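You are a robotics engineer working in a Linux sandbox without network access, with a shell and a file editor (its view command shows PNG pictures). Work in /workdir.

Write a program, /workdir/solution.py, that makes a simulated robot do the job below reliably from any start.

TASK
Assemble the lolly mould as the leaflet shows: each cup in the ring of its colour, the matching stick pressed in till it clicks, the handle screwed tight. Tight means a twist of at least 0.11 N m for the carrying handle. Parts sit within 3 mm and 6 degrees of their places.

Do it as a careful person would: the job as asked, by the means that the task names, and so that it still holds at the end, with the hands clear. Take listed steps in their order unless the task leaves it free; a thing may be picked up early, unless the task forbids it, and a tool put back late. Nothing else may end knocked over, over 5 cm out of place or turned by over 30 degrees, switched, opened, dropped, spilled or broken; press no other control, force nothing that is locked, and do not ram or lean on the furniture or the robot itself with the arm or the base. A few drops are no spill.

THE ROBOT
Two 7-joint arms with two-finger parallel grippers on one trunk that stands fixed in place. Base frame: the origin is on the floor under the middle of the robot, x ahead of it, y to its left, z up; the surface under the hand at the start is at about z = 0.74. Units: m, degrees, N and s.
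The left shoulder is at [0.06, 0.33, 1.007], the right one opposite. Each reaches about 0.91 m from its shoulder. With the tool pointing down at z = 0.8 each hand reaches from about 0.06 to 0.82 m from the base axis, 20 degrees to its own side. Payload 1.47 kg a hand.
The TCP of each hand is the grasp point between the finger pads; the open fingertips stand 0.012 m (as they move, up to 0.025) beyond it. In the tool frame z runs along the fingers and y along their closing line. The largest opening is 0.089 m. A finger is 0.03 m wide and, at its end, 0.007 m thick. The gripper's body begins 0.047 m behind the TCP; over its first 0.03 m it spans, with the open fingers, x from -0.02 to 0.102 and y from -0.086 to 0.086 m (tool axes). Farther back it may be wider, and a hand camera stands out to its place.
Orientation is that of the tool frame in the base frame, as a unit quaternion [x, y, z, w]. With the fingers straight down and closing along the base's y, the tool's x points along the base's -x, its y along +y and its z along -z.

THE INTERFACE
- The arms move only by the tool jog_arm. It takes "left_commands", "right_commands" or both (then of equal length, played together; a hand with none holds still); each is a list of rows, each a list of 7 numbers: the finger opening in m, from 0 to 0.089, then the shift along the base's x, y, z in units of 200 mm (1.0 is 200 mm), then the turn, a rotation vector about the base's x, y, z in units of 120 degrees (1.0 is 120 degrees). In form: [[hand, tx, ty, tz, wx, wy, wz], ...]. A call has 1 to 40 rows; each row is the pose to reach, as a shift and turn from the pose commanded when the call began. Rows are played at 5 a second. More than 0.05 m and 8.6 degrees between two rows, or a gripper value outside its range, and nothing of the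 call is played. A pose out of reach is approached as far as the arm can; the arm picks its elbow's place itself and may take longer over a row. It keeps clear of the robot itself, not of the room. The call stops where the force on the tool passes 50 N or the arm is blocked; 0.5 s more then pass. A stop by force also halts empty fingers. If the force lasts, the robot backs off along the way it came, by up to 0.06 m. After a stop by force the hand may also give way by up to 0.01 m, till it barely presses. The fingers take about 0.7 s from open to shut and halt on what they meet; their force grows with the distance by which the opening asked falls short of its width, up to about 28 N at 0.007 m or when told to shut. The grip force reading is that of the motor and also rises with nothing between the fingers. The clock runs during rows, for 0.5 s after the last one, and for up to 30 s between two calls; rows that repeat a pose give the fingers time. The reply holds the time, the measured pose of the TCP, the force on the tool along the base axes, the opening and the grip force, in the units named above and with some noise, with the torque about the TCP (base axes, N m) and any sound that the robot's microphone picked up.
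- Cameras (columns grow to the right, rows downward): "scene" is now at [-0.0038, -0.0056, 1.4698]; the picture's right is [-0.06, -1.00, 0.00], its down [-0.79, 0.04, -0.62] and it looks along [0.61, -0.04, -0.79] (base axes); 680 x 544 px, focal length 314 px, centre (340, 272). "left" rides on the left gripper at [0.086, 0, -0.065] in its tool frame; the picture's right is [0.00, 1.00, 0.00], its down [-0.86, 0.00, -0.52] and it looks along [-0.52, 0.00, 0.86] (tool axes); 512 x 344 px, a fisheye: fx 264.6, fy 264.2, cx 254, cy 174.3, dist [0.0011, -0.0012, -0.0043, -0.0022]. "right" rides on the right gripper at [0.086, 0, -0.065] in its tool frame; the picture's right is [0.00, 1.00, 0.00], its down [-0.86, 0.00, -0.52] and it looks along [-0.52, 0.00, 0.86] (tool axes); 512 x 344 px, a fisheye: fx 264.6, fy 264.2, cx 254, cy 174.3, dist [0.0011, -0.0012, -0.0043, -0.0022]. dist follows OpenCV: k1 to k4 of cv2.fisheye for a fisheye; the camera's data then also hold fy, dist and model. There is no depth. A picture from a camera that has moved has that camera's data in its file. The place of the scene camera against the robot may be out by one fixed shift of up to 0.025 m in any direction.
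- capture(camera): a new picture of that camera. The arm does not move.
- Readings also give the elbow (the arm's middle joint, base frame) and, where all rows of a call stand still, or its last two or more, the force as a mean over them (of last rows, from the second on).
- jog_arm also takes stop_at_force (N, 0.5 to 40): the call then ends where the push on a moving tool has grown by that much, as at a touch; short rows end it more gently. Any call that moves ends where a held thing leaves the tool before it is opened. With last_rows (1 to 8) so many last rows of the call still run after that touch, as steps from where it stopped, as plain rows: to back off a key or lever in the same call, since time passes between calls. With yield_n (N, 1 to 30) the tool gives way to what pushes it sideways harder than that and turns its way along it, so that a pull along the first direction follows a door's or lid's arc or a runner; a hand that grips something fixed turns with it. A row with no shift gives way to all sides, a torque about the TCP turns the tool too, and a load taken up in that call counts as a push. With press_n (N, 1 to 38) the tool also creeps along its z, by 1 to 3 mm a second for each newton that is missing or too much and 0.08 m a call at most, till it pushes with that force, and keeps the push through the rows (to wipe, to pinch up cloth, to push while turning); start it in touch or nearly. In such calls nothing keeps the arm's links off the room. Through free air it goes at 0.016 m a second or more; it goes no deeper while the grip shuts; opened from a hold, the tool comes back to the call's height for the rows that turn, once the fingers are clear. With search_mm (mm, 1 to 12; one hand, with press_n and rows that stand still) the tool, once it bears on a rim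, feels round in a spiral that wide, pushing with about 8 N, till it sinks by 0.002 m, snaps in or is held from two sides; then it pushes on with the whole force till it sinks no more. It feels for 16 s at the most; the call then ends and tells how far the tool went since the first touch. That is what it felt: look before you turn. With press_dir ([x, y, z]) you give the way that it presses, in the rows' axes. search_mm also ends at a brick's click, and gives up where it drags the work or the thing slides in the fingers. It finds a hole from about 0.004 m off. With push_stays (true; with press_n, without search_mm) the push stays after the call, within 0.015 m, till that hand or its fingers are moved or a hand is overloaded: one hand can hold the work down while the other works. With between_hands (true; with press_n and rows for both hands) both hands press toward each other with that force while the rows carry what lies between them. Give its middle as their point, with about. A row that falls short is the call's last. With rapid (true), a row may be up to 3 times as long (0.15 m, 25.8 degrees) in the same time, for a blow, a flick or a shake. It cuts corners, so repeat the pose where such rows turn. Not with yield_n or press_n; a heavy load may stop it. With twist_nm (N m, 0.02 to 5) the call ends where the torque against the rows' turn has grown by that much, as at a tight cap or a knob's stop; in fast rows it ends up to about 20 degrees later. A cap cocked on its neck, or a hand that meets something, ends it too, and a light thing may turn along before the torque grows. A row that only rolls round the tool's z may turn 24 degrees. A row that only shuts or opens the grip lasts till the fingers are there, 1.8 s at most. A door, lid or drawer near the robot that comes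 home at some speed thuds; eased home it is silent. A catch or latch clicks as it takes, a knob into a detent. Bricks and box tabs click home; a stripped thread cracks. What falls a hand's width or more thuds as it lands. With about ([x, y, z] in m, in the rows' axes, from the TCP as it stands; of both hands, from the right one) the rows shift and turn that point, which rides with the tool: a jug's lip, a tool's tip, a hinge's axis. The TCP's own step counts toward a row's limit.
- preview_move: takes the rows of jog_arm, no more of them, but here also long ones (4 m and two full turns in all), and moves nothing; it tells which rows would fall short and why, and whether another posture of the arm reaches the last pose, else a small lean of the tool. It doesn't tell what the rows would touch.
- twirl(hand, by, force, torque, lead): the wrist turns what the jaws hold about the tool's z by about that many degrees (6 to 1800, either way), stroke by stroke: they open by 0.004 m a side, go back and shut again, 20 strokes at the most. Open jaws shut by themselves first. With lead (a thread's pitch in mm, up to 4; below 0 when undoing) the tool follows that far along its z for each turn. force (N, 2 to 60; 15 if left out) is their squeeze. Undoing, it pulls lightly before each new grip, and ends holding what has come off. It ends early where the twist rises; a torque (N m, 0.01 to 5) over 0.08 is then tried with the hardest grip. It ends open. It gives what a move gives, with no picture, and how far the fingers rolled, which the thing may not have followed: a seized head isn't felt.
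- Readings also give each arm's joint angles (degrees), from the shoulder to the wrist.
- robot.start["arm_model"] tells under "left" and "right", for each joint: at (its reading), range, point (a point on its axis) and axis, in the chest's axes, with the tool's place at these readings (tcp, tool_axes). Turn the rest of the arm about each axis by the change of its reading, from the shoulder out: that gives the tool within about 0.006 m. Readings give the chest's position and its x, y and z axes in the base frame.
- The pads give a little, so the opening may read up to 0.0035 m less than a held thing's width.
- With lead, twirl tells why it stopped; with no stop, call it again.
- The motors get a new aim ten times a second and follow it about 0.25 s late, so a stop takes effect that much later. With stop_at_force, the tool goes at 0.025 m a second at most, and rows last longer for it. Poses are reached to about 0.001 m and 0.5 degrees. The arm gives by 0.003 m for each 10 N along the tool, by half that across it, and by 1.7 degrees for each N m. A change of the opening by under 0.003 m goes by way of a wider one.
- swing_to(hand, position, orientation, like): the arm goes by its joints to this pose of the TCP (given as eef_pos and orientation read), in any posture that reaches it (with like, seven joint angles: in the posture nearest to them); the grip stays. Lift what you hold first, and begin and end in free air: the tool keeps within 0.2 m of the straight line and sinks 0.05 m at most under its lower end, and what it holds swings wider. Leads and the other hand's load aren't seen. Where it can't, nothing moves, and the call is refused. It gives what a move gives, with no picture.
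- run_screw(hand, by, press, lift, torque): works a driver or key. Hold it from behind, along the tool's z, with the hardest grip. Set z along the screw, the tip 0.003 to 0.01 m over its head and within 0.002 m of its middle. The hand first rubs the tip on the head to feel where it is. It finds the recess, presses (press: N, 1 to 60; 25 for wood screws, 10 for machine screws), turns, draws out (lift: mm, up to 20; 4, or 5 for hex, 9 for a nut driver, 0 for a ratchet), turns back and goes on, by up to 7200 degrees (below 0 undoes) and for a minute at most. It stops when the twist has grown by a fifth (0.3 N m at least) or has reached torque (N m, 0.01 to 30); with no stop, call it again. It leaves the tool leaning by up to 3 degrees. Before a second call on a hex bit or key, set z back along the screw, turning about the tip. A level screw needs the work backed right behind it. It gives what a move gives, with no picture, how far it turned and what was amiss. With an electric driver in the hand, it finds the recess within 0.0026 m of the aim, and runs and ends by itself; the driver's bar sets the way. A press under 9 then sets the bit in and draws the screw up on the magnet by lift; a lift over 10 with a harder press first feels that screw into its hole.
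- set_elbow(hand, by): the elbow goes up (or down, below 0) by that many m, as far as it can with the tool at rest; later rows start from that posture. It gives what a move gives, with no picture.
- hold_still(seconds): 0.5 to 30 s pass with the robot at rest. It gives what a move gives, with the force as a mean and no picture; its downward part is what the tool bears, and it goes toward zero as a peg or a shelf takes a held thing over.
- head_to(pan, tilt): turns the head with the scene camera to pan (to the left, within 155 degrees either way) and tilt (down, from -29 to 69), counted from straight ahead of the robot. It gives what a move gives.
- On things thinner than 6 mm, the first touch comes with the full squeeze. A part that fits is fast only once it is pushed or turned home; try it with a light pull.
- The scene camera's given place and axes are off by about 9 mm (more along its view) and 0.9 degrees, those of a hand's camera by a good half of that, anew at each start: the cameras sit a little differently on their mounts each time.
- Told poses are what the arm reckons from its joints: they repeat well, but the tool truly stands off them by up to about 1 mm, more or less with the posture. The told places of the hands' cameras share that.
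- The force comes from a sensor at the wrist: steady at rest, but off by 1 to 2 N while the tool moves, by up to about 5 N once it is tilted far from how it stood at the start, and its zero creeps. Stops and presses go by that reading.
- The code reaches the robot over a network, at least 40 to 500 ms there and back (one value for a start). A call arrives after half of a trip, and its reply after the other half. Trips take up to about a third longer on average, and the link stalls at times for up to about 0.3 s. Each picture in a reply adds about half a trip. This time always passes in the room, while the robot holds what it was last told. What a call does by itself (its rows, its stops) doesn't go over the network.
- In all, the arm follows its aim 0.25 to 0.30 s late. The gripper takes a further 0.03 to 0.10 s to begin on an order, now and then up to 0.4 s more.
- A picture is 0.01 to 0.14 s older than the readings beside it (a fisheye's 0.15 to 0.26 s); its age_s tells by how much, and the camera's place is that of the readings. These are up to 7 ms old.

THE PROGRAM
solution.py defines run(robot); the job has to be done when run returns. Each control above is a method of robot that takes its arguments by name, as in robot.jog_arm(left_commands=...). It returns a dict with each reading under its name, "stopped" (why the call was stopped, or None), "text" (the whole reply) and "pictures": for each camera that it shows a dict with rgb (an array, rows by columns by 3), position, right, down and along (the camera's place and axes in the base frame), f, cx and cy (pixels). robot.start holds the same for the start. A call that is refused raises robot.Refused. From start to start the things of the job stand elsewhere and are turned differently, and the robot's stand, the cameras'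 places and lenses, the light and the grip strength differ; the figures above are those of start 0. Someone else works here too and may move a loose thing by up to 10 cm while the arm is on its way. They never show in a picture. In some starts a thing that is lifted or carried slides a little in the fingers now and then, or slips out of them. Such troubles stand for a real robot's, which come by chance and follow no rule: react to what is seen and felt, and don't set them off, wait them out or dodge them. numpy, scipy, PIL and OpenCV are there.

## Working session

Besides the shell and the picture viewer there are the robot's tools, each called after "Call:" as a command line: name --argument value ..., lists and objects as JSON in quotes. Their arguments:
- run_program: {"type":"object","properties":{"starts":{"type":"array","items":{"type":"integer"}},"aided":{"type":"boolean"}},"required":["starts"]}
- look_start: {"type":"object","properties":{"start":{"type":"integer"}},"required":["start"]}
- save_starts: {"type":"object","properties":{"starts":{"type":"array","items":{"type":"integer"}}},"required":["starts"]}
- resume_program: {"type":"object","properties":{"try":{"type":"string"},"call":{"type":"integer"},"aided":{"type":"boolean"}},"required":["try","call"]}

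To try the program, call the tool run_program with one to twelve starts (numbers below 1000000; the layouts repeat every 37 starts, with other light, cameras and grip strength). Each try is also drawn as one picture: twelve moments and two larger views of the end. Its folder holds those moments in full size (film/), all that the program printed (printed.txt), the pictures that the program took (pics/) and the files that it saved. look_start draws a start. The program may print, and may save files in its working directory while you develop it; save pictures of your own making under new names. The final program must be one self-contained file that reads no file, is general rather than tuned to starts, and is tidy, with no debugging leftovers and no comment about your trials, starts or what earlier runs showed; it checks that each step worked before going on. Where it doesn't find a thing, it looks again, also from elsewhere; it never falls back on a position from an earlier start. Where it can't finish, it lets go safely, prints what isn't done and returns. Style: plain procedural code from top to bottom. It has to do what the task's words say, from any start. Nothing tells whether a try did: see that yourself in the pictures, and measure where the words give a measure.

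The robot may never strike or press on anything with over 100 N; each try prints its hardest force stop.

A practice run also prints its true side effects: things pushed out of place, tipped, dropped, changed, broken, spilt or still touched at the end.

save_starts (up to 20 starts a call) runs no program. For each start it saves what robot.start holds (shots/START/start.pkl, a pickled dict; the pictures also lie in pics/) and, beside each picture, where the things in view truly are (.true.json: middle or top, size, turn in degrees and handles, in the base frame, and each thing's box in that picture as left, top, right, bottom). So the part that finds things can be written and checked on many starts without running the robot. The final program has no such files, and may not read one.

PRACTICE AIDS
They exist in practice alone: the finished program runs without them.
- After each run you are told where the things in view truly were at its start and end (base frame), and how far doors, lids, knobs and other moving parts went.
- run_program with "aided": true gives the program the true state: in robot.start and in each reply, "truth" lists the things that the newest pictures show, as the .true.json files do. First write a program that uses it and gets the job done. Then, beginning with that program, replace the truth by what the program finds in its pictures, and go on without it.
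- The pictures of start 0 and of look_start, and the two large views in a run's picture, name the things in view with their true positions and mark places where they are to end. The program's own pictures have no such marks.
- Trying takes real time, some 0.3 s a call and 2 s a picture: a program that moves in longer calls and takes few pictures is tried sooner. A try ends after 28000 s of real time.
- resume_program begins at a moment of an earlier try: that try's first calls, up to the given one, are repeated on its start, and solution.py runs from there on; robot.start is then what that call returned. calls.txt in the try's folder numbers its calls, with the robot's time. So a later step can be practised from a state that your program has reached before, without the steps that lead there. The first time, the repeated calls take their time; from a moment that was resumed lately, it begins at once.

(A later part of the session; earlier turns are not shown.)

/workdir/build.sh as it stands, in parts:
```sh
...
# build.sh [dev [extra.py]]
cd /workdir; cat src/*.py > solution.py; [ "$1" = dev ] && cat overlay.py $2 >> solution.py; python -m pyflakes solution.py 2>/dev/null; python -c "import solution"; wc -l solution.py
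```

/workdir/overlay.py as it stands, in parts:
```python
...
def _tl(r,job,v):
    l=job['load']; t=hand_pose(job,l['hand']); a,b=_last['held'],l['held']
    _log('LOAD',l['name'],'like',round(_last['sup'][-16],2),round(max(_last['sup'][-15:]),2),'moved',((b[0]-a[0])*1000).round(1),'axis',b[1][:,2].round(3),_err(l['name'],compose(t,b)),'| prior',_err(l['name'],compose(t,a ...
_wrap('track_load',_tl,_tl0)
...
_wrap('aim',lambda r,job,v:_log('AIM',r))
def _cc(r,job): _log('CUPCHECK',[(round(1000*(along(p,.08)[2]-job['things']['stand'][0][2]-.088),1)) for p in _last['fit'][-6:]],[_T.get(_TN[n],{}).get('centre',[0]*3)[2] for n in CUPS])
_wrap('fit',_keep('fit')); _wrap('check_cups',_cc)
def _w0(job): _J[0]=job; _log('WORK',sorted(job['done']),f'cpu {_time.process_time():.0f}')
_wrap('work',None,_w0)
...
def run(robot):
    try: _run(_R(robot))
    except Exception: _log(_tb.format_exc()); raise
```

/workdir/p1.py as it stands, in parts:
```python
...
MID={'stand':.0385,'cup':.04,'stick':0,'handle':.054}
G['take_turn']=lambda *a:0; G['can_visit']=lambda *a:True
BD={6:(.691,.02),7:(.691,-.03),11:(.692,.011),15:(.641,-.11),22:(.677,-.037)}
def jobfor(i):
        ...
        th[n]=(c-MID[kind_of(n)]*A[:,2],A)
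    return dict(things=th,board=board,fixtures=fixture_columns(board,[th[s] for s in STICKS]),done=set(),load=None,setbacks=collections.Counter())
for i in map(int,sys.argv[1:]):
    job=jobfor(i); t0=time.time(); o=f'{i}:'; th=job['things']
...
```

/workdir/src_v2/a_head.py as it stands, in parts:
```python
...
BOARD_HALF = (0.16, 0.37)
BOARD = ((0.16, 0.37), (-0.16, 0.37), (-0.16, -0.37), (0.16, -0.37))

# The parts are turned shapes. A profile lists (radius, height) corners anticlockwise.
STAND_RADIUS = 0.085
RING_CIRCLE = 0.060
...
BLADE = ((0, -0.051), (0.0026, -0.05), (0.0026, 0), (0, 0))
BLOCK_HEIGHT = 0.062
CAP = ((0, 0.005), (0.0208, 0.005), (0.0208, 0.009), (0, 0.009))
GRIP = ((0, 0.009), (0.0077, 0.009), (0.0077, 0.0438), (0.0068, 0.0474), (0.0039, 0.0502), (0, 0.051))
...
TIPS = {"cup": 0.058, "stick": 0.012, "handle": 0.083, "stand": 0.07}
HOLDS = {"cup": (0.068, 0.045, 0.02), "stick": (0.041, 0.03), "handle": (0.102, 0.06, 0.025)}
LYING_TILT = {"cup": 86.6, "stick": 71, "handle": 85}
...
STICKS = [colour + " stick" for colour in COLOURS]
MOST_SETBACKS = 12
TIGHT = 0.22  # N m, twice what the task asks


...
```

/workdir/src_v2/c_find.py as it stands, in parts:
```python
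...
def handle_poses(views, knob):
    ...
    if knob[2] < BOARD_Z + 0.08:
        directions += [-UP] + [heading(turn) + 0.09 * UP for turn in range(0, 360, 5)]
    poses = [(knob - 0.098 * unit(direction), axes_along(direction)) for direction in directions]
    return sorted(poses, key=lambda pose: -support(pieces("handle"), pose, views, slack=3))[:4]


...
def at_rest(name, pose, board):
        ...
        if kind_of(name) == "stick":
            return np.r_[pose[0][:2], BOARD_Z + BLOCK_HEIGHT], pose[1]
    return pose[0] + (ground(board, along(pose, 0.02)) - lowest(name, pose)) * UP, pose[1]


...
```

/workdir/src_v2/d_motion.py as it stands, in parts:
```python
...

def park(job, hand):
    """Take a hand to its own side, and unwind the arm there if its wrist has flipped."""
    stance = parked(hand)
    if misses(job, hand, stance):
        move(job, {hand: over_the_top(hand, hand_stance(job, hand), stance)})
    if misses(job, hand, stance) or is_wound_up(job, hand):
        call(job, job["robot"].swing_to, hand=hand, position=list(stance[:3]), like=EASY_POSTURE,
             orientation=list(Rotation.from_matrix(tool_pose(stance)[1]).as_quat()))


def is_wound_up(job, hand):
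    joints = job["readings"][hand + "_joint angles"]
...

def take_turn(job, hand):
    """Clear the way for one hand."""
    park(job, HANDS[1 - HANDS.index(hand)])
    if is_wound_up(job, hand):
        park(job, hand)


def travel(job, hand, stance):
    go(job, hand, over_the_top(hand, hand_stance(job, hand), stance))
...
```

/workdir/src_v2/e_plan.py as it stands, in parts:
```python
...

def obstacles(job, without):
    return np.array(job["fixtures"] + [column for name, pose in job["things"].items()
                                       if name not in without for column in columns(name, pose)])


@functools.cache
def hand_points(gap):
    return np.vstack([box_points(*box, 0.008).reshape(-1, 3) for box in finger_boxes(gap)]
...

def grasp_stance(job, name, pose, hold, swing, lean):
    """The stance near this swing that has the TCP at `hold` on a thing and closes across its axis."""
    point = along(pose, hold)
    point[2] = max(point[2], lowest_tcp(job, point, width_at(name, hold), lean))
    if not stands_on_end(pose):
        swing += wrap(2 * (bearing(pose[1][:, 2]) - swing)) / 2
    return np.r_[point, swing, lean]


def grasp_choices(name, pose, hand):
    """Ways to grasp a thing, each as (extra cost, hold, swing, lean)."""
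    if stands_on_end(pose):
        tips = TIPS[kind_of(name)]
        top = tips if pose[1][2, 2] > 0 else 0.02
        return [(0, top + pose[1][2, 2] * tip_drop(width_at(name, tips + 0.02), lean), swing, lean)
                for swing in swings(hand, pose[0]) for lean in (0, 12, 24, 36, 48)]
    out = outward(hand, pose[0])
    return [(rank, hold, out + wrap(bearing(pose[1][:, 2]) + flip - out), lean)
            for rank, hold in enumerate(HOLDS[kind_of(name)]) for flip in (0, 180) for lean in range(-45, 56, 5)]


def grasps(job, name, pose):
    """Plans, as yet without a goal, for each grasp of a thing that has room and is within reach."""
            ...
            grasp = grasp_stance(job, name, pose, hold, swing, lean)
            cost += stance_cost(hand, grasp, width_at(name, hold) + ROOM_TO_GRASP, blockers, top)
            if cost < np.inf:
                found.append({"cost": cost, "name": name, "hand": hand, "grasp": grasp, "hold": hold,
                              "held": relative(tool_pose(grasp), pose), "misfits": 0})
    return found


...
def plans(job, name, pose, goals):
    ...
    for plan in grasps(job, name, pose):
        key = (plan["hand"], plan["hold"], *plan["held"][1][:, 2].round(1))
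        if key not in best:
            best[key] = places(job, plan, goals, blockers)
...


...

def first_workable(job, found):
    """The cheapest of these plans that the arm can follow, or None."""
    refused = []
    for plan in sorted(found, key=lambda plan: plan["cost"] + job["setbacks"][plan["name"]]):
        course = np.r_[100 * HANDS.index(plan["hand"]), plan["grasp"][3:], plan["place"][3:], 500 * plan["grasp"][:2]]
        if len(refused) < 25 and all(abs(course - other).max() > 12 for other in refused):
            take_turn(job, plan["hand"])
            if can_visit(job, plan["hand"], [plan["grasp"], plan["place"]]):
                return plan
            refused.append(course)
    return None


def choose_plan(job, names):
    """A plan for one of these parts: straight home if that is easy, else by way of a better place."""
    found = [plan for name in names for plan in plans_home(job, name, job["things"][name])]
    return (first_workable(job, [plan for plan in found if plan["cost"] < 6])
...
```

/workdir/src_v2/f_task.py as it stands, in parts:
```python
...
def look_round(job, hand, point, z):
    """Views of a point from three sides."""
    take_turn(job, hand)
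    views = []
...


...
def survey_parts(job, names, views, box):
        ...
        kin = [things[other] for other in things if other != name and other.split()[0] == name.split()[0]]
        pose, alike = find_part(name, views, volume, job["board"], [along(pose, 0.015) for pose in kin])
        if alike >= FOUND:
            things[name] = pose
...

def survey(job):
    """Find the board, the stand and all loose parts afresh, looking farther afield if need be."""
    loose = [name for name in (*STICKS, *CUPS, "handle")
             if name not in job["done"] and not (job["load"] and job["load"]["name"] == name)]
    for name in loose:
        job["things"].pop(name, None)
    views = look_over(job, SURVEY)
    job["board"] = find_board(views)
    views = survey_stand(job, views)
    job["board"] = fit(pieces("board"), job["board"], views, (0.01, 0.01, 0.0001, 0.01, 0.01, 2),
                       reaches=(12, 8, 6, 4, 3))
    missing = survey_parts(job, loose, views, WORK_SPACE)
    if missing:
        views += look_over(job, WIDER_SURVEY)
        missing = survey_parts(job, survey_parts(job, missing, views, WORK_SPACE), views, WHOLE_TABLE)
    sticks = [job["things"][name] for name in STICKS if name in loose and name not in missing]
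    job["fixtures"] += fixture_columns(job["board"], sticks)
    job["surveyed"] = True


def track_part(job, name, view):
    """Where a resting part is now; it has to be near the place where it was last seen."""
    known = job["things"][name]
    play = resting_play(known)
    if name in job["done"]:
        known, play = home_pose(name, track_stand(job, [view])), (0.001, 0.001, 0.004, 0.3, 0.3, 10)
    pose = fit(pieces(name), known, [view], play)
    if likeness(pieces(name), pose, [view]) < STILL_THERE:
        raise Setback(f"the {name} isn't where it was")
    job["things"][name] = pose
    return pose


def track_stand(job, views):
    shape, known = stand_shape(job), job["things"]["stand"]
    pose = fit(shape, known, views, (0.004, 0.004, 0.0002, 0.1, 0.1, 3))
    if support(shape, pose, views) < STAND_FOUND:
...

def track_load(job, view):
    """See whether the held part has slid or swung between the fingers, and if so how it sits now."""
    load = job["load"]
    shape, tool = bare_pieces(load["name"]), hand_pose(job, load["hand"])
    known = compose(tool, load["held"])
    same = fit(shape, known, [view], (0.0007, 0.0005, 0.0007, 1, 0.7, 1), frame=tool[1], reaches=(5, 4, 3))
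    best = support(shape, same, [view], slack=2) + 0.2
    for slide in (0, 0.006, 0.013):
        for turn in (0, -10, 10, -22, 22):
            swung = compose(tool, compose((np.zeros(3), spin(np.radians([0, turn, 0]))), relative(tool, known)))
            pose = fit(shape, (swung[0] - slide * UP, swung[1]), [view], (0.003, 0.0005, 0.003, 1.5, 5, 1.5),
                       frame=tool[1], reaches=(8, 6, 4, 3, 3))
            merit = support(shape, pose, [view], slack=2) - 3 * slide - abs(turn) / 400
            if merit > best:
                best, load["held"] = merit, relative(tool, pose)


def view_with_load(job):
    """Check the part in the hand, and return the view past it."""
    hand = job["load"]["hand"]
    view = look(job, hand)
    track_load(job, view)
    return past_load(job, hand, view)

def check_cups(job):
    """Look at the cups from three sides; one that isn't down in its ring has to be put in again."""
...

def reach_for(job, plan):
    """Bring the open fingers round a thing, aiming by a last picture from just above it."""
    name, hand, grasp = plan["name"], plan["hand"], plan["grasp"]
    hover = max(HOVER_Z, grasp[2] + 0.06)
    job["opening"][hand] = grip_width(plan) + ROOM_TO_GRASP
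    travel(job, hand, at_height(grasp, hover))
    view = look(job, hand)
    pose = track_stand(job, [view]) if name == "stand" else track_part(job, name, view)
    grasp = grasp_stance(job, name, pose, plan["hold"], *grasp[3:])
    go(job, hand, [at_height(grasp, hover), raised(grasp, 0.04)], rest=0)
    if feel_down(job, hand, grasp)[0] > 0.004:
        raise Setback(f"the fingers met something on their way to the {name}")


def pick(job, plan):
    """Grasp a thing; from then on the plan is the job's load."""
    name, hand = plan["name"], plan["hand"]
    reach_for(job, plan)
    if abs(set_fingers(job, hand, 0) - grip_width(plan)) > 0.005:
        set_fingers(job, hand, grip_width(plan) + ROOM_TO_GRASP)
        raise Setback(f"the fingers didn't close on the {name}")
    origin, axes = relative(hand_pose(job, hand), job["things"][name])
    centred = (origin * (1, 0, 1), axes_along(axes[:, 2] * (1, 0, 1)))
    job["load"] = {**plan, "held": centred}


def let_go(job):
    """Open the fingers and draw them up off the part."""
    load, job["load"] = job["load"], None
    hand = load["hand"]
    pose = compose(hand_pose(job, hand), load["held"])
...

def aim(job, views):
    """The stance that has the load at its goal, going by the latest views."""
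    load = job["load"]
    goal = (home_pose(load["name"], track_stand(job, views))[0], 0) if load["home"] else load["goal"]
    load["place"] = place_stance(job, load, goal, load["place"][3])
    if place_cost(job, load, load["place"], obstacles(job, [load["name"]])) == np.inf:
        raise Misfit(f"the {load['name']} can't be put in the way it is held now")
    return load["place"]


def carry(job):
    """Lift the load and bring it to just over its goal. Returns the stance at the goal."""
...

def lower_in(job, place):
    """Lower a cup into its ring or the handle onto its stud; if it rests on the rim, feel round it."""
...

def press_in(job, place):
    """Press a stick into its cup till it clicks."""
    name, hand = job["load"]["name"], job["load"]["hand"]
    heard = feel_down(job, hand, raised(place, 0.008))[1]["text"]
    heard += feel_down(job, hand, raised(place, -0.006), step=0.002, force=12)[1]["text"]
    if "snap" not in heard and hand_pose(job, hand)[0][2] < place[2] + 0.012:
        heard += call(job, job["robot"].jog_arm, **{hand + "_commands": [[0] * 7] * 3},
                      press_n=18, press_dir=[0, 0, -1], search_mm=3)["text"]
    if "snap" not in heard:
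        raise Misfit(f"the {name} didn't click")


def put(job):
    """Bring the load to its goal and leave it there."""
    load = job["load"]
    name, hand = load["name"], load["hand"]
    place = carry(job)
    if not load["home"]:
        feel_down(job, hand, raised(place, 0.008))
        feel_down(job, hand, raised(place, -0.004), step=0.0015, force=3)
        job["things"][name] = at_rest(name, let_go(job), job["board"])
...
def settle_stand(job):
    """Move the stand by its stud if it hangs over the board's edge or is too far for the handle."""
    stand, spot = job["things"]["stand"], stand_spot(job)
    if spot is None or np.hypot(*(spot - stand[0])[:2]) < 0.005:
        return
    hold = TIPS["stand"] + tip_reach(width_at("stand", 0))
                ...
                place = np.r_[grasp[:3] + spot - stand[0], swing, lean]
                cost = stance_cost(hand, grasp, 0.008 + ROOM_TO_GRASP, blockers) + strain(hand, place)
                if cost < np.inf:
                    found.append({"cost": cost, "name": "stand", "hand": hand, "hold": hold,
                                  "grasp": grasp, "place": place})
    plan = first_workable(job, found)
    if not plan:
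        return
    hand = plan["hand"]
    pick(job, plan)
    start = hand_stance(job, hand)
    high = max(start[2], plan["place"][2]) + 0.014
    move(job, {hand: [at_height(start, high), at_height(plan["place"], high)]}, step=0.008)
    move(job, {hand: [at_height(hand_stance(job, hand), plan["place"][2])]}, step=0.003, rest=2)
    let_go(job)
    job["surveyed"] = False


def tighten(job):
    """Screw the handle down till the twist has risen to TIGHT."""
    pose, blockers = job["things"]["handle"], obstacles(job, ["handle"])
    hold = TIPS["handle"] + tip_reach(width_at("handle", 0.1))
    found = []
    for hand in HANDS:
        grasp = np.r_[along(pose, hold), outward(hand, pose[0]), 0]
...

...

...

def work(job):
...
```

```bash
cd /workdir; cat > ch1.py <<'E'
from ed import *
# ---- constants
sub('a','''BLOCK_HEIGHT = 0.062
''','')
sub('a','''BOARD = ((0.16, 0.37), (-0.16, 0.37), (-0.16, -0.37), (0.16, -0.37))
''','''BOARD = ((0.16, 0.37), (-0.16, 0.37), (-0.16, -0.37), (0.16, -0.37))
BLOCK_Z = 0.81  # the top of the drying block
BLOCK_MARGINS = ((-0.027, -0.028, 0), (0.077, 0.028, 0))  # from the sticks in it to its sides
''')
sub('a','"stick": (0.041, 0.03)','"stick": (0.041,)')
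sub('a','''MOST_SETBACKS = 12
TIGHT = 0.22  # N m, twice what the task asks
''','''MOST_STEPS = 70
MOST_SETBACKS = 8  # with any one part
TIGHT = 0.22  # N m, twice what the task asks
THREAD_TURN = 2150  # degrees that the handle turns from the stud's first thread to its seat
''')
sub('c','BOARD_Z + BLOCK_HEIGHT]','BLOCK_Z]')
# ---- finding
func('c','find_part','''
def find_part(name, views, volume, board, home, taken):
    """The best-supported pose of a cup, a stick or the handle, and its likeness.

    It is sought at its `home` and in the lumps of its colour that aren't at one of the `taken` points.
    """
    shape = pieces(name)
    guesses = [(home, nearest_views(views, along(home, 0.04)))]
    for peak in peaks(volume, shape[0][0], 6):
        near = nearest_views(views, peak)
        if len(near) > 1 and all(np.linalg.norm(peak - point) > 0.03 for point in taken):
            poses = handle_poses(near, peak) if name == "handle" else lump_poses(name, volume, peak)
            guesses += [(pose, near) for pose in poses]
    pose, _, near = max(((*settle(name, pose, near, board), near) for pose, near in guesses),
                        key=lambda entry: entry[1])
    poses = [pose]
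    if kind_of(name) == "cup" and not is_upright(pose):  # its ends look much alike
        poses.append((along(pose, CUP_HEIGHT), axes_along(-pose[1][:, 2])))
    return max((settle(name, fit(shape, pose, near, LOOSE_PLAY), near, board) for pose in poses),
               key=lambda entry: entry[1])
''')
sub('c','''        directions += [-UP] + [heading(turn) + 0.09 * UP for turn in range(0, 360, 5)]
''','''        directions += [-UP] + [heading(turn) + 0.09 * UP for turn in range(0, 360, 5)]
    if knob[2] > BOARD_Z + 0.03:  # it may lean on something
        directions += [heading(turn) + slope * UP for slope in (0.09, 0.5, 1.2, 3) for turn in range(0, 360, 10)]
''')
# ---- motion
func('d','park','''
def park(job, hand):
    """Take a hand to its own side, and bring the arm back into an easy posture there."""
    stance = parked(hand)
    if misses(job, hand, stance):
        move(job, {hand: over_the_top(hand, hand_stance(job, hand), stance)})
    drift = abs(np.subtract(job["readings"][hand + "_joint angles"], EASY_POSTURE))
    if misses(job, hand, stance) or drift[1:].max() > 30:
        call(job, job["robot"].swing_to, hand=hand, position=list(stance[:3]), like=EASY_POSTURE,
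             orientation=list(Rotation.from_matrix(tool_pose(stance)[1]).as_quat()))
''')
func('d','is_wound_up','')
func('d','take_turn','''
def take_turn(job, hand):
    """Clear the way for one hand, and unwind its arm if the elbow has drifted or the wrist flipped."""
    park(job, HANDS[1 - HANDS.index(hand)])
    joints = job["readings"][hand + "_joint angles"]
    if max(abs(joints[1]), abs(joints[2])) > (100 if job["load"] else 60) or abs(joints[4]) > 140 or joints[5] < 0:
        park(job, hand)
''')
# ---- planning
func('e','fixture_columns','''
def block_columns(board, sticks):
    """The drying block, as far as the sticks that stand in it tell of it."""
    places = [relative(board, pose)[0] for pose in sticks if is_upright(pose) and abs(pose[0][2] - BLOCK_Z) < 0.005]
    if not places:
        return []
    low, high = np.add([np.min(places, axis=0), np.max(places, axis=0)], BLOCK_MARGINS)
    points = box_points((*low[:2] + 0.01, 0), (*high[:2] - 0.01, 0), 0.016).reshape(-1, 3)
    return [(*(board[0] + board[1] @ point)[:2], 0.0125, BLOCK_Z) for point in points]


def leaflet_columns(board):
    """The leaflet, which leans behind the board."""
    return [(*(board[0] + board[1] @ (0.225 + behind, aside, 0))[:2], 0.02, TABLE_Z + 0.04 + 2 * behind)
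            for behind in np.arange(0, 0.11, 0.025) for aside in np.arange(0.04, 0.46, 0.025)]
''')
func('e','obstacles','''
def obstacles(job, without):
    """All columns but those of the named things. They shrink with each time that no way was found."""
    found = job["block"] + leaflet_columns(job["board"]) + [
        column for name, pose in job["things"].items() if name not in without for column in columns(name, pose)]
    return np.array(found) - job["impasses"] * np.array([0, 0, 0.003, 0.001])
''')
func('e','grasp_stance','''
def grasp_stance(job, name, pose, hold, swing, lean):
    """The stance that has the TCP at `hold` on a thing, with the fingers off whatever it rests on."""
    point, width = along(pose, hold), width_at(name, hold)
    point[2] = max(point[2], lowest_tcp(job, point, width, lean))
    if not stands_on_end(pose) and lowest(name, pose) > BOARD_Z + 0.005:
        point[2] = max(point[2], lowest(name, pose) + 0.003 + tip_drop(width, lean))
    return np.r_[point, swing, lean]


def grasp_opening(name, pose, hold, stance):
    """The opening at which the fingers pass a thing, which may lie askew between them."""
    sine = abs(tool_pose(stance)[1][:, 1] @ pose[1][:, 2])
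    return min(WIDE_OPEN, (width_at(name, hold) + 0.03 * sine) / np.sqrt(1 - sine ** 2) + ROOM_TO_GRASP)


def pinched(tool, pose, hold):
    """A thing's pose in the hand once the closing fingers have centred it and turned it square."""
    within = relative(tool, pose)
    axes = axes_along(within[1][:, 2] * (1, 0, 1))
    return along(within, hold) * (1, 0, 1) - hold * axes[:, 2], axes
''')
sub('e','''    return [(rank, hold, out + wrap(bearing(pose[1][:, 2]) + flip - out), lean)
            for rank, hold in enumerate(HOLDS[kind_of(name)]) for flip in (0, 180) for lean in range(-45, 56, 5)]
''','''    return [(rank + abs(askew) / 2, hold, out + wrap(bearing(pose[1][:, 2]) + flip + askew - out), lean)
            for rank, hold in enumerate(HOLDS[kind_of(name)]) for flip in (0, 180)
            for askew in (0, -25, 25, -45, 45) for lean in range(-45, 56, 5)]
''')
sub('e','''            cost += stance_cost(hand, grasp, width_at(name, hold) + ROOM_TO_GRASP, blockers, top)
''','''            cost += stance_cost(hand, grasp, grasp_opening(name, pose, hold, grasp), blockers, top)
''')
sub('e','"held": relative(tool_pose(grasp), pose), "misfits": 0}','"held": pinched(tool_pose(grasp), pose, hold), "misfits": 0}')
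sub('e','''        key = (plan["hand"], plan["hold"], *plan["held"][1][:, 2].round(1))
''','''        key = (plan["hand"], plan["hold"], round(upright_lean(plan) / 2))
''')
func('e','place_stance','''
def upright_lean(plan):
    """The lean of the hand at which the held part is upright."""
    axis = plan["held"][1][:, 2]
    return np.degrees(np.arctan2(axis[0], -axis[2]))


def place_stance(job, plan, goal, swing):
    """The stance at which the held part is at a goal: (point, tilt toward the camera's side)."""
    point, tilt = goal
    lean = wrap(upright_lean(plan) - tilt)
    carried = compose(tool_pose((0, 0, 0, swing, lean)), plan["held"])
    if tilt == 0:
        return np.r_[point - carried[0], swing, lean]
    z = max(point[2] - lowest(plan["name"], carried), lowest_tcp(job, point, grip_width(plan), lean))
    return np.r_[(point - along(carried, 0.04))[:2], z, swing, lean]
''')
func('e','first_workable','''
def first_workable(job, found):
    """The cheapest of these plans that the arm can follow, as it is or from an easy posture, or None."""
    refused = []
    for plan in sorted(found, key=lambda plan: plan["cost"] + job["setbacks"][plan["name"]]):
        hand, stances = plan["hand"], [plan["grasp"], plan["place"]]
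        course = np.r_[100 * HANDS.index(hand), plan["grasp"][3:], plan["place"][3:], 500 * plan["grasp"][:2]]
        if len(refused) < 25 and all(abs(course - other).max() > 12 for other in refused):
            take_turn(job, hand)
            if not job["load"] and not can_visit(job, hand, stances):
                park(job, hand)
            if can_visit(job, hand, stances):
                return plan
            refused.append(course)
    return None
''')
# ---- looking
sub('f','''        pose, alike = find_part(name, views, volume, job["board"], [along(pose, 0.015) for pose in kin])
''','''        pose, alike = find_part(name, views, volume, job["board"], home_pose(name, things["stand"]),
                                [along(pose, 0.015) for pose in kin])
''')
func('f','survey','''
def survey(job):
    """Find the board, the stand and all loose parts afresh, looking farther afield if need be."""
    views = look_over(job, SURVEY)
    job["board"] = find_board(views)
    views = survey_stand(job, views)
    job["board"] = fit(pieces("board"), job["board"], views, (0.01, 0.01, 0.0001, 0.01, 0.01, 2),
                       reaches=(12, 8, 6, 4, 3))
    check_cups(job, views)
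    loose = [name for name in (*STICKS, *CUPS, "handle")
             if name not in job["done"] and not (job["load"] and job["load"]["name"] == name)]
    for name in loose:
        job["things"].pop(name, None)
    missing = survey_parts(job, loose, views, WORK_SPACE)
    if missing:
        views += look_over(job, WIDER_SURVEY)
        missing = survey_parts(job, survey_parts(job, missing, views, WORK_SPACE), views, WHOLE_TABLE)
    sticks = [job["things"][name] for name in STICKS if name in loose and name not in missing]
    job["block"] += [column for column in block_columns(job["board"], sticks)
                     if all(np.hypot(*np.subtract(column, known)[:2]) > 0.011 for known in job["block"])]
    job["surveyed"] = True
''')
func('f','track_part','''
def track_part(job, name, view):
    """Where a resting part is now; it has to be near the place where it was last seen."""
    known = job["things"][name]
    play = resting_play(known)
    if name in job["done"]:
        known, play = home_pose(name, track_stand(job, [view])), (0.001, 0.001, 0.004, 0.3, 0.3, 10)
    pose = fit(pieces(name), known, [view], play)
    shift = np.linalg.norm(along(pose, 0.04) - along(known, 0.04))
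    if shift > 0.009 or likeness(pieces(name), pose, [view]) < STILL_THERE:
        if not job["turned"]:
            job["done"].discard(name)
        raise Setback(f"the {name} isn't where it was")
    job["things"][name] = pose
    return pose
''')
func('f','track_load','''
def track_load(job, view):
    """See whether the held part has slid or swung between the fingers, and if so how it sits now.

    One picture tells little along its line of sight, so the smallest change that explains it wins.
    """
    load = job["load"]
    shape, tool = bare_pieces(load["name"]), hand_pose(job, load["hand"])
    known = compose(tool, load["held"])
    same = fit(shape, known, [view], (0.0007, 0.0005, 0.0007, 1, 0.7, 1), frame=tool[1], reaches=(5, 4, 3))
    best = support(shape, same, [view], slack=2) + 0.1
    for turn in (0, -10, 10, -20, 20):
        swung = compose(tool, compose((np.zeros(3), spin(np.radians([0, turn, 0]))), relative(tool, known)))
        for slide in (0, -0.006, 0.006, -0.012, 0.012):
            pose = fit(shape, (along(swung, slide), swung[1]), [view], (0.003, 0.0007, 0.003, 1, 4 if turn else 0.5, 1),
                       frame=tool[1], reaches=(8, 6, 4, 3, 3))
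            change = (1000 * np.linalg.norm(relative(pose, tool)[0] - relative(known, tool)[0])
                      + angle_between(pose[1][:, 2], known[1][:, 2]))
            merit = support(shape, pose, [view], slack=2) - change / 100
            if merit > best:
                best, load["held"] = merit, relative(tool, pose)
''')
func('f','check_cups','''
def check_cups(job, views):
    """See that the cups are in their rings; one that isn't has to be found and put in again."""
    for cup, stick in zip(CUPS, STICKS):
        if cup in job["done"] and stick not in job["done"]:
            pose = job["things"][cup]
            if fill(pieces(cup), pose, nearest_views(views, along(pose, 0.06))) < 0.55:
                job["done"].remove(cup)
                job["surveyed"] = False
    job["cups checked"] = job["done"].issuperset(CUPS)


def inspect_cups(job):
    stand = job["things"]["stand"]
    hand = min(HANDS, key=lambda hand: np.linalg.norm(SHOULDER[hand] - stand[0]))
    views = look_round(job, hand, along(stand, 0.08), 0.95)
    track_stand(job, views)
    check_cups(job, views)
''')
# ---- handling
func('f','reach_for','''
def reach_for(job, plan):
    """Bring the open fingers round a thing, aiming by a last picture from just above it."""
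    name, hand, hold, grasp = plan["name"], plan["hand"], plan["hold"], plan["grasp"]
    known, hover = job["things"][name], max(HOVER_Z, grasp[2] + 0.06)
    job["opening"][hand] = grasp_opening(name, known, hold, grasp)
    travel(job, hand, at_height(grasp, hover))
    view = look(job, hand)
    pose = track_stand(job, [view]) if name == "stand" else track_part(job, name, view)
    turn = 0 if stands_on_end(known) else wrap(bearing(pose[1][:, 2]) - bearing(known[1][:, 2]))
    grasp = grasp_stance(job, name, pose, hold, grasp[3] + turn, grasp[4])
    go(job, hand, [at_height(grasp, hover), raised(grasp, 0.04)], rest=0)
    if feel_down(job, hand, grasp)[0] > 0.004:
        raise Setback(f"the fingers met something on their way to the {name}")
''')
func('f','pick','''
def pick(job, plan):
    """Grasp a thing; from then on the plan is the job's load."""
    name, hand = plan["name"], plan["hand"]
    reach_for(job, plan)
    opening = job["opening"][hand]
    if abs(set_fingers(job, hand, 0) - grip_width(plan)) > 0.005:
        set_fingers(job, hand, opening)
        raise Setback(f"the fingers didn't close on the {name}")
    job["load"] = {**plan, "held": pinched(hand_pose(job, hand), job["things"][name], plan["hold"])}
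''')
func('f','aim','''
def aim(job, views):
    """The stance that has the load at its goal, going by the latest views."""
    load = job["load"]
    goal = (home_pose(load["name"], track_stand(job, views))[0], 0) if load["home"] else load["goal"]
    place = place_stance(job, load, goal, load["place"][3])
    as_planned = np.linalg.norm((place - load["place"]) * (1000, 1000, 1000, 1, 1)) < 4
    if not as_planned and place_cost(job, load, place, obstacles(job, [load["name"]])) == np.inf:
        raise Misfit(f"the {load['name']} can't be put in the way it is held now")
    return place
''')
func('f','lower_in','''
def feel_round(job, place):
    """Lower the load to a stance; while it rests on a rim, try a little to each side. Tells if it got there."""
    hand = job["load"]["hand"]
    for aside in [np.zeros(3)] + [0.0016 * heading(place[3] + turn) for turn in (0, 180, 90, 270, 45, 225, 135, 315)]:
        spot = np.r_[place[:3] + aside, place[3:]]
        if aside.any():
            lifted = raised(hand_stance(job, hand), 0.003)
            move(job, {hand: [lifted, at_height(spot, lifted[2])]}, rest=1)
        short = feel_down(job, hand, raised(spot, -0.004), step=0.0015, force=3)[0] - 0.004
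        if not 0.0022 < short < 0.0075:
            break
    return abs(short) <= 0.0022


def lower_in(job, place):
    """Lower a cup into its ring or the handle onto its stud."""
    feel_down(job, job["load"]["hand"], raised(place, 0.008))
    if not feel_round(job, place):
        raise Misfit(f"the {job['load']['name']} didn't go in")
''')
func('f','press_in','''
def press_in(job, place):
    """Press a stick into its cup till it clicks, and see by its height that the cup is right down."""
    name, hand = job["load"]["name"], job["load"]["hand"]
    short, reply = feel_down(job, hand, raised(place, 0.008))
    if short > 0.006 and "snap" not in reply["text"]:
        raise Misfit(f"the {name} missed its cup")
    heard = reply["text"] + feel_down(job, hand, raised(place, -0.006), step=0.002, force=12)[1]["text"]
    if "snap" not in heard:
        heard += call(job, job["robot"].jog_arm, **{hand + "_commands": [[0] * 7] * 3},
                      press_n=18, press_dir=[0, 0, -1], search_mm=3)["text"]
    short = hand_pose(job, hand)[0][2] - place[2]
    came_with_cup = np.linalg.norm(job["things"][name][0] - home_pose(name, job["things"]["stand"])[0]) < 0.01
    if "snap" not in heard and not (came_with_cup and short < 0.002):
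        let_go(job)
        raise Setback(f"the {name} didn't click and is to be gripped anew")
    if short > 0.0025:
        move(job, {hand: [raised(hand_stance(job, hand), 0.004)]}, rest=1)
        feel_round(job, place)
''')
sub('f','''    let_go(job)
    job["surveyed"] = False
''','''    let_go(job)
    job["stand moves"] += 1
    job["surveyed"] = False
''')
sub('f','''    if spot is None or np.hypot(*(spot - stand[0])[:2]) < 0.005:''','''    if spot is None or np.hypot(*(spot - stand[0])[:2]) < 0.005 or job["stand moves"] > 2:''')
sub('f','''                cost = stance_cost(hand, grasp, 0.008 + ROOM_TO_GRASP, blockers) + strain(hand, place)
''','''                opening = grasp_opening("stand", stand, hold, grasp)
                cost = stance_cost(hand, grasp, opening, blockers) + strain(hand, place)
''')
s=open('src/f_task.py').read(); i=s.index('    hand = plan["hand"]\n    reach_for(job, plan)\n    turned = 0'); j=s.index('# ---------------------------------------------------------------- the job')
s=s[:i]+'''    hand = plan["hand"]
    reach_for(job, plan)
    for _ in range(5):
        reply = call(job, job["robot"].twirl, hand=hand, by=900, force=20, torque=TIGHT, lead=1)
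        job["turned"] += abs(reply["fingers rolled"])
        if "twist" in (reply["stopped"] or ""):
            break
    job["opening"][hand] = grip_width(plan) + ROOM_TO_GRASP
    move(job, {hand: [raised(hand_stance(job, hand), 0.05)]}, step=0.015)
    if "twist" not in (reply["stopped"] or ""):
        raise Setback("the handle doesn't get tight")
    if job["turned"] < THREAD_TURN - 700:
        raise Setback("the handle binds before it is down")
    job["tight"] = True


'''+s[j:]
i=s.index('def work(job)')
s=s[:i]+'''def bring_part(job):
    """Take the part that is easiest to handle to its place, or else to a spot that is handier."""
    if job["load"]:
        names = [job["load"]["name"]]
    else:
        names = [name for name in next_parts(job) if name in job["things"]]
    job["part"] = (names or next_parts(job))[0]
    plan = choose_plan(job, names)
    if not plan:
        job["impasses"] += bool(names)
        raise Setback(f"no way was found to bring in the {job['part']}" if names else f"the {job['part']} isn't seen")
    job["part"], job["impasses"] = plan["name"], 0
    if job["load"]:
        job["load"] = plan
    else:
        pick(job, plan)
    put(job)


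def work(job):
    """Do the next step."""
    if not job["surveyed"]:
        survey(job)
    elif job["done"].issuperset(CUPS) and not job["cups checked"]:
        inspect_cups(job)
    elif not next_parts(job):
        tighten(job)
    elif job["load"] or not settle_stand(job):
        bring_part(job)


def leave(job):
    """Set down whatever is still held, and take the hands out of the way."""
    if job["load"]:
        hand = job["load"]["hand"]
        start = hand_stance(job, hand)
        spot = [*free_spots(job, job["load"]["name"], 0.03), start][0]
        stance = drawn_in(hand, np.r_[spot[:2], TRAVEL_Z, start[3:]])
        move(job, {hand: over_the_top(hand, start, stance)})
        feel_down(job, hand, at_height(stance, BOARD_Z + 0.03))
        let_go(job)
    for hand in HANDS:
        park(job, hand)


def run(robot):
    job = {"robot": robot, "readings": dict(robot.start), "opening": dict.fromkeys(HANDS, WIDE_OPEN),
           "cameras": {}, "board": None, "block": [], "things": {}, "surveyed": False,
           "part": None, "load": None, "done": set(), "cups checked": False, "turned": 0, "tight": False,
           "setbacks": collections.Counter(), "impasses": 0, "stand moves": 0}
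    for _ in range(MOST_STEPS):
        if job["tight"] or job["setbacks"][job["part"]] >= MOST_SETBACKS:
            break
        try:
            work(job)
        except (Setback, robot.Refused) as setback:
            print("Setback:", setback)
            job["setbacks"][job["part"]] += 1
            job["surveyed"] = isinstance(setback, Misfit)
            if job["surveyed"]:
                job["load"]["misfits"] += 1
    for _ in range(2):
        try:
            leave(job)
            break
        except (Setback, robot.Refused) as setback:
            print("Setback:", setback)
    undone = [name for name in (*CUPS, *STICKS, "handle") if name not in job["done"]]
    if job["tight"]:
        print("The mould is assembled and its handle is tight.")
    else:
        print("Not done:", ", ".join(undone) or "the handle isn't tight")
'''
open('src/f_task.py','w').write(s)
sub('f','''or is too far for the handle."""''','''or is too far for the handle.

    Returns whether it was moved.
    """''')
sub('f','''job["stand moves"] > 2:
        return
''','''job["stand moves"] > 2:
        return False
''')
sub('f','''    if not plan:
        return
    hand = plan["hand"]
    pick(job, plan)''','''    if not plan:
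        return False
    hand = plan["hand"]
    pick(job, plan)''')
sub('f','''    job["stand moves"] += 1
    job["surveyed"] = False
''','''    job["stand moves"] += 1
    job["surveyed"] = False
    return True
''')
E
python ch1.py && ./build.sh && sed -n '/^def settle_stand/,/^# ---/p' src/f_task.py
```

```text
1613 solution.py
def settle_stand(job):
    """Move the stand by its stud if it hangs over the board's edge or is too far for the handle.

    Returns whether it was moved.
    """
    stand, spot = job["things"]["stand"], stand_spot(job)
    if spot is None or np.hypot(*(spot - stand[0])[:2]) < 0.005 or job["stand moves"] > 2:
        return False
    hold = TIPS["stand"] + tip_reach(width_at("stand", 0))
    blockers, found = obstacles(job, ["stand"]), []
    for hand in HANDS:
        for swing in swings(hand, stand[0]):
            for lean in (0, 12, 24, 36):
                grasp = grasp_stance(job, "stand", stand, hold, swing, lean)
                place = np.r_[grasp[:3] + spot - stand[0], swing, lean]
                opening = grasp_opening("stand", stand, hold, grasp)
                cost = stance_cost(hand, grasp, opening, blockers) + strain(hand, place)
                if cost < np.inf:
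                    found.append({"cost": cost, "name": "stand", "hand": hand, "hold": hold,
                                  "grasp": grasp, "place": place})
    plan = first_workable(job, found)
    if not plan:
        return False
    hand = plan["hand"]
    pick(job, plan)
    start = hand_stance(job, hand)
    high = max(start[2], plan["place"][2]) + 0.014
    move(job, {hand: [at_height(start, high), at_height(plan["place"], high)]}, step=0.008)
    move(job, {hand: [at_height(hand_stance(job, hand), plan["place"][2])]}, step=0.003, rest=2)
    let_go(job)
    job["stand moves"] += 1
    job["surveyed"] = False
    return True


def tighten(job):
    """Screw the handle down till the twist has risen to TIGHT."""
    pose, blockers = job["things"]["handle"], obstacles(job, ["handle"])
    hold = TIPS["handle"] + tip_reach(width_at("handle", 0.1))
    found = []
    for hand in HANDS:
        grasp = np.r_[along(pose, hold), outward(hand, pose[0]), 0]
        found.append({"cost": arm_strain(hand, raised(grasp, 0.05)), "name": "handle", "hand": hand,
                      "hold": hold, "grasp": grasp, "place": grasp})
    plan = first_workable(job, [plan for plan in found if plan["cost"] < np.inf])
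    if not plan:
        raise Setback("no hand reaches the handle from above")
    hand = plan["hand"]
    reach_for(job, plan)
    for _ in range(5):
        reply = call(job, job["robot"].twirl, hand=hand, by=900, force=20, torque=TIGHT, lead=1)
        job["turned"] += abs(reply["fingers rolled"])
        if "twist" in (reply["stopped"] or ""):
            break
    job["opening"][hand] = grip_width(plan) + ROOM_TO_GRASP
    move(job, {hand: [raised(hand_stance(job, hand), 0.05)]}, step=0.015)
    if "twist" not in (reply["stopped"] or ""):
        raise Setback("the handle doesn't get tight")
    if job["turned"] < THREAD_TURN - 700:
        raise Setback("the handle binds before it is down")
    job["tight"] = True


# ---------------------------------------------------------------- the job
```

```bash
cd /workdir; python - <<'E'
from ed import *
sub('/workdir/overlay.py',"round(_last['sup'][-16],2),round(max(_last['sup'][-15:]),2)","round(_last['sup'][-26],2),round(max(_last['sup'][-25:]),2)")
s=open('overlay.py').read(); i=s.index('def _cc('); j=s.index('def _w0(')
s=s[:i]+"""def _cc0(job,v): _last['fill']=[]
_wrap('fill',_keep('fill')); _wrap('check_cups',lambda r,job,v:_log('CUPCHECK',np.round(_last['fill'],2)),_cc0)
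"""+s[j:]
s=s.replace("""    try: _run(_R(robot))
""","""    import os; _log('CWD',os.getcwd())
    try: _run(_R(robot))
""")
s=s.replace("_log('WORK',sorted(job['done']),","_log('WORK',''.join(sorted(n[0].upper() if 'stick' in n else n[0] for n in job['done'])),")
open('overlay.py','w').write(s)
sub('/workdir/p1.py',"fixtures=fixture_columns(board,[th[s] for s in STICKS])","block=block_columns(board,[th[s] for s in STICKS]),impasses=0")
sub('/workdir/p1.py',"G['take_turn']=lambda *a:0;","G['take_turn']=lambda *a:0; G['park']=lambda *a:0;")
sub('/workdir/p1.py',"for i in map(int,sys.argv[1:]):","for i in map(int,sys.argv[1:] if __name__=='__main__' else []):")
E
cat > g7.py <<'E'
# offline re-run of every recorded survey's part search with the present source
import os; os.environ['OMP_NUM_THREADS']='1'; os.environ['OPENBLAS_NUM_THREADS']='1'
from dev import *
import sys,multiprocessing as mp
cv2.setNumThreads(0)
G=src(); globals().update(G)
def surveys(d):
    E=events(d); n=0; a=None; out=[]
    for l in open(d+'/log.txt'):
        if ' pic ' in l: n=int(l.split(' pic ')[1].split()[0])
        if l.startswith('WORK'): a=n
        if l.startswith('SURVEY') and n<len(E): out.append((a,n))
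    return E,out
def one(d):
    E,S=surveys(d); o=''
    for a,b in S:
        nx=E[b]; V=[view_of(G,{**e,'cams':nx['cams']}) for e in E[a:b]]; T=E[b-1]['T']; ld=E[b-1]['load']
        job={'things':{'stand':nx['things']['stand']},'done':set(E[b-1]['done']),'board':nx['board'],'load':ld}
        set_stand(job,job['things']['stand'])
        fl=[round(float(fill(pieces(c),job['things'][c],nearest_views(V,along(job['things'][c],.06)))),2) if c in job['done'] else -round(float(fill(pieces(c),home_pose(c,job['things']['stand']),nearest_views(V,along(home_pose(c,job['things']['stand']),.06)))),2) for c,s in zip(CUPS,STICKS) if s not in job['done']]
        o+=f'{d[-7:]} {a}-{b} fill {fl}'
        loose=[n for n in (*STICKS,*CUPS,'handle') if n not in job['done'] and not(ld and ld['name']==n)]
        al={}; f0=G['find_part']
        def f(n,*a): r=f0(n,*a); al[n]=r[1]; return r
        G['find_part']=f
        miss=survey_parts(job,loose,V,WORK_SPACE)
        if miss: miss=survey_parts(job,miss,V,WHOLE_TABLE)
        G['find_part']=f0
        o+=f' min like {min(al.values(),default=1):.2f} miss {miss}'
        for n in loose:
            if n in job['things']:
                p=job['things'][n]; t=T[TN[n]]; e=(along(p,MID[kind_of(n)])-t['centre'])*1000; tl=angle_between(p[1][:,2],UP)
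                if np.linalg.norm(e)>3.6 or abs(tl-t['tilt'])>3 or t['tilt']>10: o+=f"\n     {n} {al[n]:.2f} err {e.round(1)} tilt {tl:.0f}/{t['tilt']}"
        o+='\n'
    return o
if __name__=='__main__':
    with mp.Pool(2) as P:
        for o in P.imap(one,sys.argv[1:]): print(o,end='',flush=True)
E
time python g7.py runs/011_*
```

```text
_start0 0-14 fill [-0.3, -0.27, -0.27, -0.31, -0.23, -0.26] min like 0.66 miss []
_start1 0-14 fill [-0.28, -0.23, -0.26, -0.23, -0.25, -0.33] min like 0.63 miss []
     red cup 0.94 err [ 0.7  0.1 -0.7] tilt 88/87
     purple cup 0.94 err [ 1.4  0.1 -0.6] tilt 88/87
_start1 15-29 fill [-0.34, -0.22, -0.26, -0.21, -0.25, -0.36] min like 0.56 miss []
     red cup 0.94 err [ 0.7  0.  -0.8] tilt 88/87
     purple cup 0.92 err [ 1.5  0.1 -1. ] tilt 87/87
_start1 73-87 fill [1.0, 0.9] min like 0.76 miss []
start12 0-14 fill [-0.29, -0.22, -0.29, -0.3, -0.29, -0.24] min like 0.58 miss []
     yellow cup 0.91 err [-1.1  0.3  0.4] tilt 89/87
start12 29-43 fill [0.96, 0.92, -0.3, 0.86, 0.92, 0.88] min like 0.70 miss []
     yellow cup 0.90 err [-1.5  0.2  0.8] tilt 89/87
start13 0-14 fill [-0.26, -0.28, -0.3, -0.25, -0.32, -0.32] min like 0.60 miss []
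     blue cup 0.93 err [-0.3 -0.7 -0.3] tilt 88/87
start14 0-14 fill [-0.3, -0.27, -0.29, -0.31, -0.34, -0.36] min like 0.70 miss []
start14 15-29 fill [-0.3, -0.22, -0.22, -0.23, -0.28, -0.36] min like 0.70 miss []
start17 0-14 fill [-0.24, -0.25, -0.24, -0.38, -0.34, -0.31] min like 0.64 miss []
start17 15-29 fill [-0.26, -0.24, -0.31, -0.3, -0.29, -0.35] min like 0.70 miss []
start18 0-14 fill [-0.28, -0.18, -0.34, -0.29, -0.29, -0.35] min like 0.64 miss []
     handle 0.72 err [-0.4  0.   0.6] tilt 86/85
start18 15-29 fill [-0.23, -0.18, -0.33, -0.33, -0.31, -0.34] min like 0.66 miss []
     handle 0.66 err [-1.2  0.3  1.1] tilt 83/85
start18 49-60 fill [0.94, 0.86, 0.88, -0.32, 0.83, 0.9] min like 0.71 miss []
     handle 0.79 err [-0.7  0.4  0.3] tilt 86/85
start18 83-97 fill [] min like 0.72 miss []
     handle 0.72 err [-0.4  0.6  1.4] tilt 86/85
start19 0-14 fill [-0.32, -0.25, -0.28, -0.29, -0.29, -0.27] min like 0.59 miss []
     blue cup 0.90 err [ 0.3  0.4 -1.5] tilt 88/87
start19 57-71 fill [0.93] min like 0.75 miss []
_start2 0-14 fill [-0.29, -0.26, -0.24, -0.23, -0.27, -0.32] min like 0.63 miss []
_start2 15-29 fill [-0.29, -0.26, -0.24, -0.24, -0.27, -0.32] min like 0.68 miss []
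start23 0-14 fill [-0.27, -0.22, -0.28, -0.31, -0.3, -0.29] min like 0.60 miss []
     red cup 0.83 err [-0.1  2.3 -0.3] tilt 87/87
     handle 0.69 err [0.9 2.5 0.8] tilt 86/85
start23 15-29 fill [-0.28, -0.24, -0.31, -0.31, -0.29, -0.28] min like 0.60 miss []
     red cup 0.87 err [-0.9  1.6 -0.1] tilt 88/87
     blue cup 0.89 err [-1.1  1.4 -0.2] tilt 86/87
     handle 0.67 err [0.9 2.6 0.8] tilt 86/85
start23 42-56 fill [-0.29, 0.95, 0.97, 0.82, -0.31, 0.88] min like 0.64 miss []
     red cup 0.89 err [-0.4  1.2 -0.1] tilt 89/87
     blue cup 0.89 err [-1.2  1.4 -0.4] tilt 86/87
     handle 0.64 err [ 0.4  1.9 -0.1] tilt 84/85
start23 64-90 fill [0.95, 0.96, 0.97, 0.86, -0.31, 0.86] min like 0.57 miss []
     blue cup 0.93 err [ 0.2  2.4 -0.5] tilt 86/87
     handle 0.57 err [2.1 5.3 0.3] tilt 83/85
_start7 0-14 fill [-0.27, -0.25, -0.32, -0.37, -0.32, -0.3] min like 0.55 miss []
     green cup 0.86 err [-1.2 -0.3 -2.1] tilt 85/87
     blue cup 0.84 err [-0.3  0.7 -1.1] tilt 88/87
     handle 0.72 err [ 0.3  1.4 -1.1] tilt 84/85
_start7 15-29 fill [-0.23, -0.23, -0.32, -0.34, -0.34, -0.25] min like 0.55 miss []
     green cup 0.85 err [-1.  -0.3 -0.9] tilt 85/87
     blue cup 0.90 err [-0.4  0.5 -0.9] tilt 87/87
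     handle 0.71 err [ 0.3  0.7 -0.6] tilt 84/85
_start7 75-86 fill [] min like 1.00 miss []
_start8 0-14 fill [-0.26, -0.23, -0.3, -0.3, -0.33, -0.27] min like 0.68 miss []
     orange cup 0.85 err [-0.8  1.3 -0.5] tilt 87/87
_start8 30-44 fill [0.95, -0.21, 0.94, 0.94, 0.9, 0.81] min like 0.67 miss []
     orange cup 0.86 err [-0.   0.6 -0.2] tilt 86/87
_start8 48-62 fill [0.96, -0.2, 0.94, 0.94, 0.9, 0.82] min like 0.68 miss []
     orange cup 0.89 err [-0.8  1.3 -1.1] tilt 88/87
real	7m35.217s
user	13m55.732s
sys	0m5.969s
```

```bash
cd /workdir
cat > p4.py <<'E'
# planner against randomly dropped parts
import os; os.environ['OMP_NUM_THREADS']='1'; os.environ['OPENBLAS_NUM_THREADS']='1'
from p1 import *
import multiprocessing as mp
def one(seed):
    rng=np.random.default_rng(seed); job=jobfor(int(rng.choice([0,3,4,12,13,16,18,20,21]))); th=job['things']
    s=stand_spot(job)
    if s is not None: th['stand']=(s,th['stand'][1])
    kind=['cup','stick','handle'][seed%3]; n='handle' if kind=='handle' else f'{rng.choice(COLOURS)} {kind}'
    done=[c for c in CUPS if c!=n and (kind!='cup' or rng.random()<.5)]+[c for c in STICKS if c!=n and (kind=='handle' or kind=='stick' and rng.random()<.5)]
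    for d in done: job['done'].add(d); th[d]=home_pose(d,th['stand'])
    bl=obstacles(job,[n])
    while True:
        c=np.array([rng.uniform(.27,.9),rng.uniform(-.5,.45),.75]); tilt=LYING_TILT[kind] if kind!='stick' or rng.random()<.7 else 107
        a=heading(rng.uniform(0,360))*np.sin(np.radians(tilt))+np.cos(np.radians(tilt))*UP
        if kind=='cup' and rng.random()<.08: a=-UP
        p=(c-MID[kind]*a,axes_along(a)); p=(p[0]+(ground(job['board'],c)-lowest(n,p))*UP,p[1]); cs=np.array(columns(n,p))
        gap=(np.hypot(cs[:,:1]-bl[:,0],cs[:,1:2]-bl[:,1])-bl[:,2]-cs[:,2:3]).min()
        if gap>0: break
    th[n]=p; o=f'{seed} {kind} at {c[:2].round(2)} axis {bearing(a):.0f}/{angle_between(a,UP):.0f} gap {gap*1000:.0f}:'; t0=time.time(); ok=False
    for _ in range(9):
        p=choose_plan(job,[n])
        if p is None:
            job['impasses']+=1; o+=' -'
            if job['impasses']>3: break
            continue
        job['impasses']=0
        th[n]=compose(tool_pose(p['place']),p['held'])
        o+=f" {p['hand'][0].upper()}{p['cost']:.0f}"+('H' if p['home'] else 'l' if p['goal'][1] else 's')
        if p['home']: ok=True; break
        if p['goal'][1]: th[n]=at_rest(n,th[n],job['board'])
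    return ok,o+f' {time.time()-t0:.0f}s'
if __name__=='__main__':
    with mp.Pool(2) as P: R=P.map(one,range(int(sys.argv[1]),int(sys.argv[2])),1)
    print(sum(r[0] for r in R),'of',len(R))
    for ok,o in R:
        if not ok or len(o.split(':')[1].split())>4 or len(sys.argv)>3: print('ok  ' if ok else 'FAIL',o)
    print(collections.Counter((o.split()[1],''.join(w[-1] for w in o.split(':')[1].split()[:-1])) for ok,o in R))
E
(OMP_NUM_THREADS=1 timeout 500 python p1.py 18 12 19 7 9 23 8 1 10 11 2>&1 | cut -c1-330) ; time timeout 400 python p4.py 0 90
```

```text
18: [drag [-3. -2.]] gcL3.7h86(-30,36>-15,36) hhR20.5h25(31,35>106,36)@[0.46 0.1 ] 9s
12: ycR17.5h68(0,35>102,34)@[0.4 0.1] ycR7.3h68(-78,40>-29,-47)@[0.34 0.  ] 40s
19: bcR18.2h45(-24,35>104,34)@[0.4  0.12] bcR7.3h68(-78,45>-0,-42)@[ 0.4  -0.18] 40s
7: [drag [-6. -2.]] gcR7.3h68(-58,45>-74,-41)@[0.4 0.1] bcL7.9h68(43,40>15,-46)@[0.4  0.16] hhL3.9h102(32,30>119,-56) 98s
9: pcR7.3h68(-56,40>-29,-46)@[0.34 0.  ] 45s
23: rcL7.4h68(59,35>44,-51)@[0.5  0.18] hhR3.7h102(-46,35>-104,-51) 43s
8: ocR9.8h45(94,-30>76,56)@[0.38 0.2 ] 40s
1: [drag [-2.  0.]] pcL7.9h68(47,35>59,-51)@[0.56 0.22] rcL8.2h68(47,40>14,-46)@[0.4  0.18] 99s
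10: rcR7.5h68(-53,40>-15,-46)@[ 0.38 -0.08] 42s
11: [drag [-4.  2.]] bcR7.1h68(-55,45>-15,-41)@[ 0.4  -0.18] 26s
Still running in the background as job /tmp/bash_jobs.1000/4950959d3528 (pid 4348).
```

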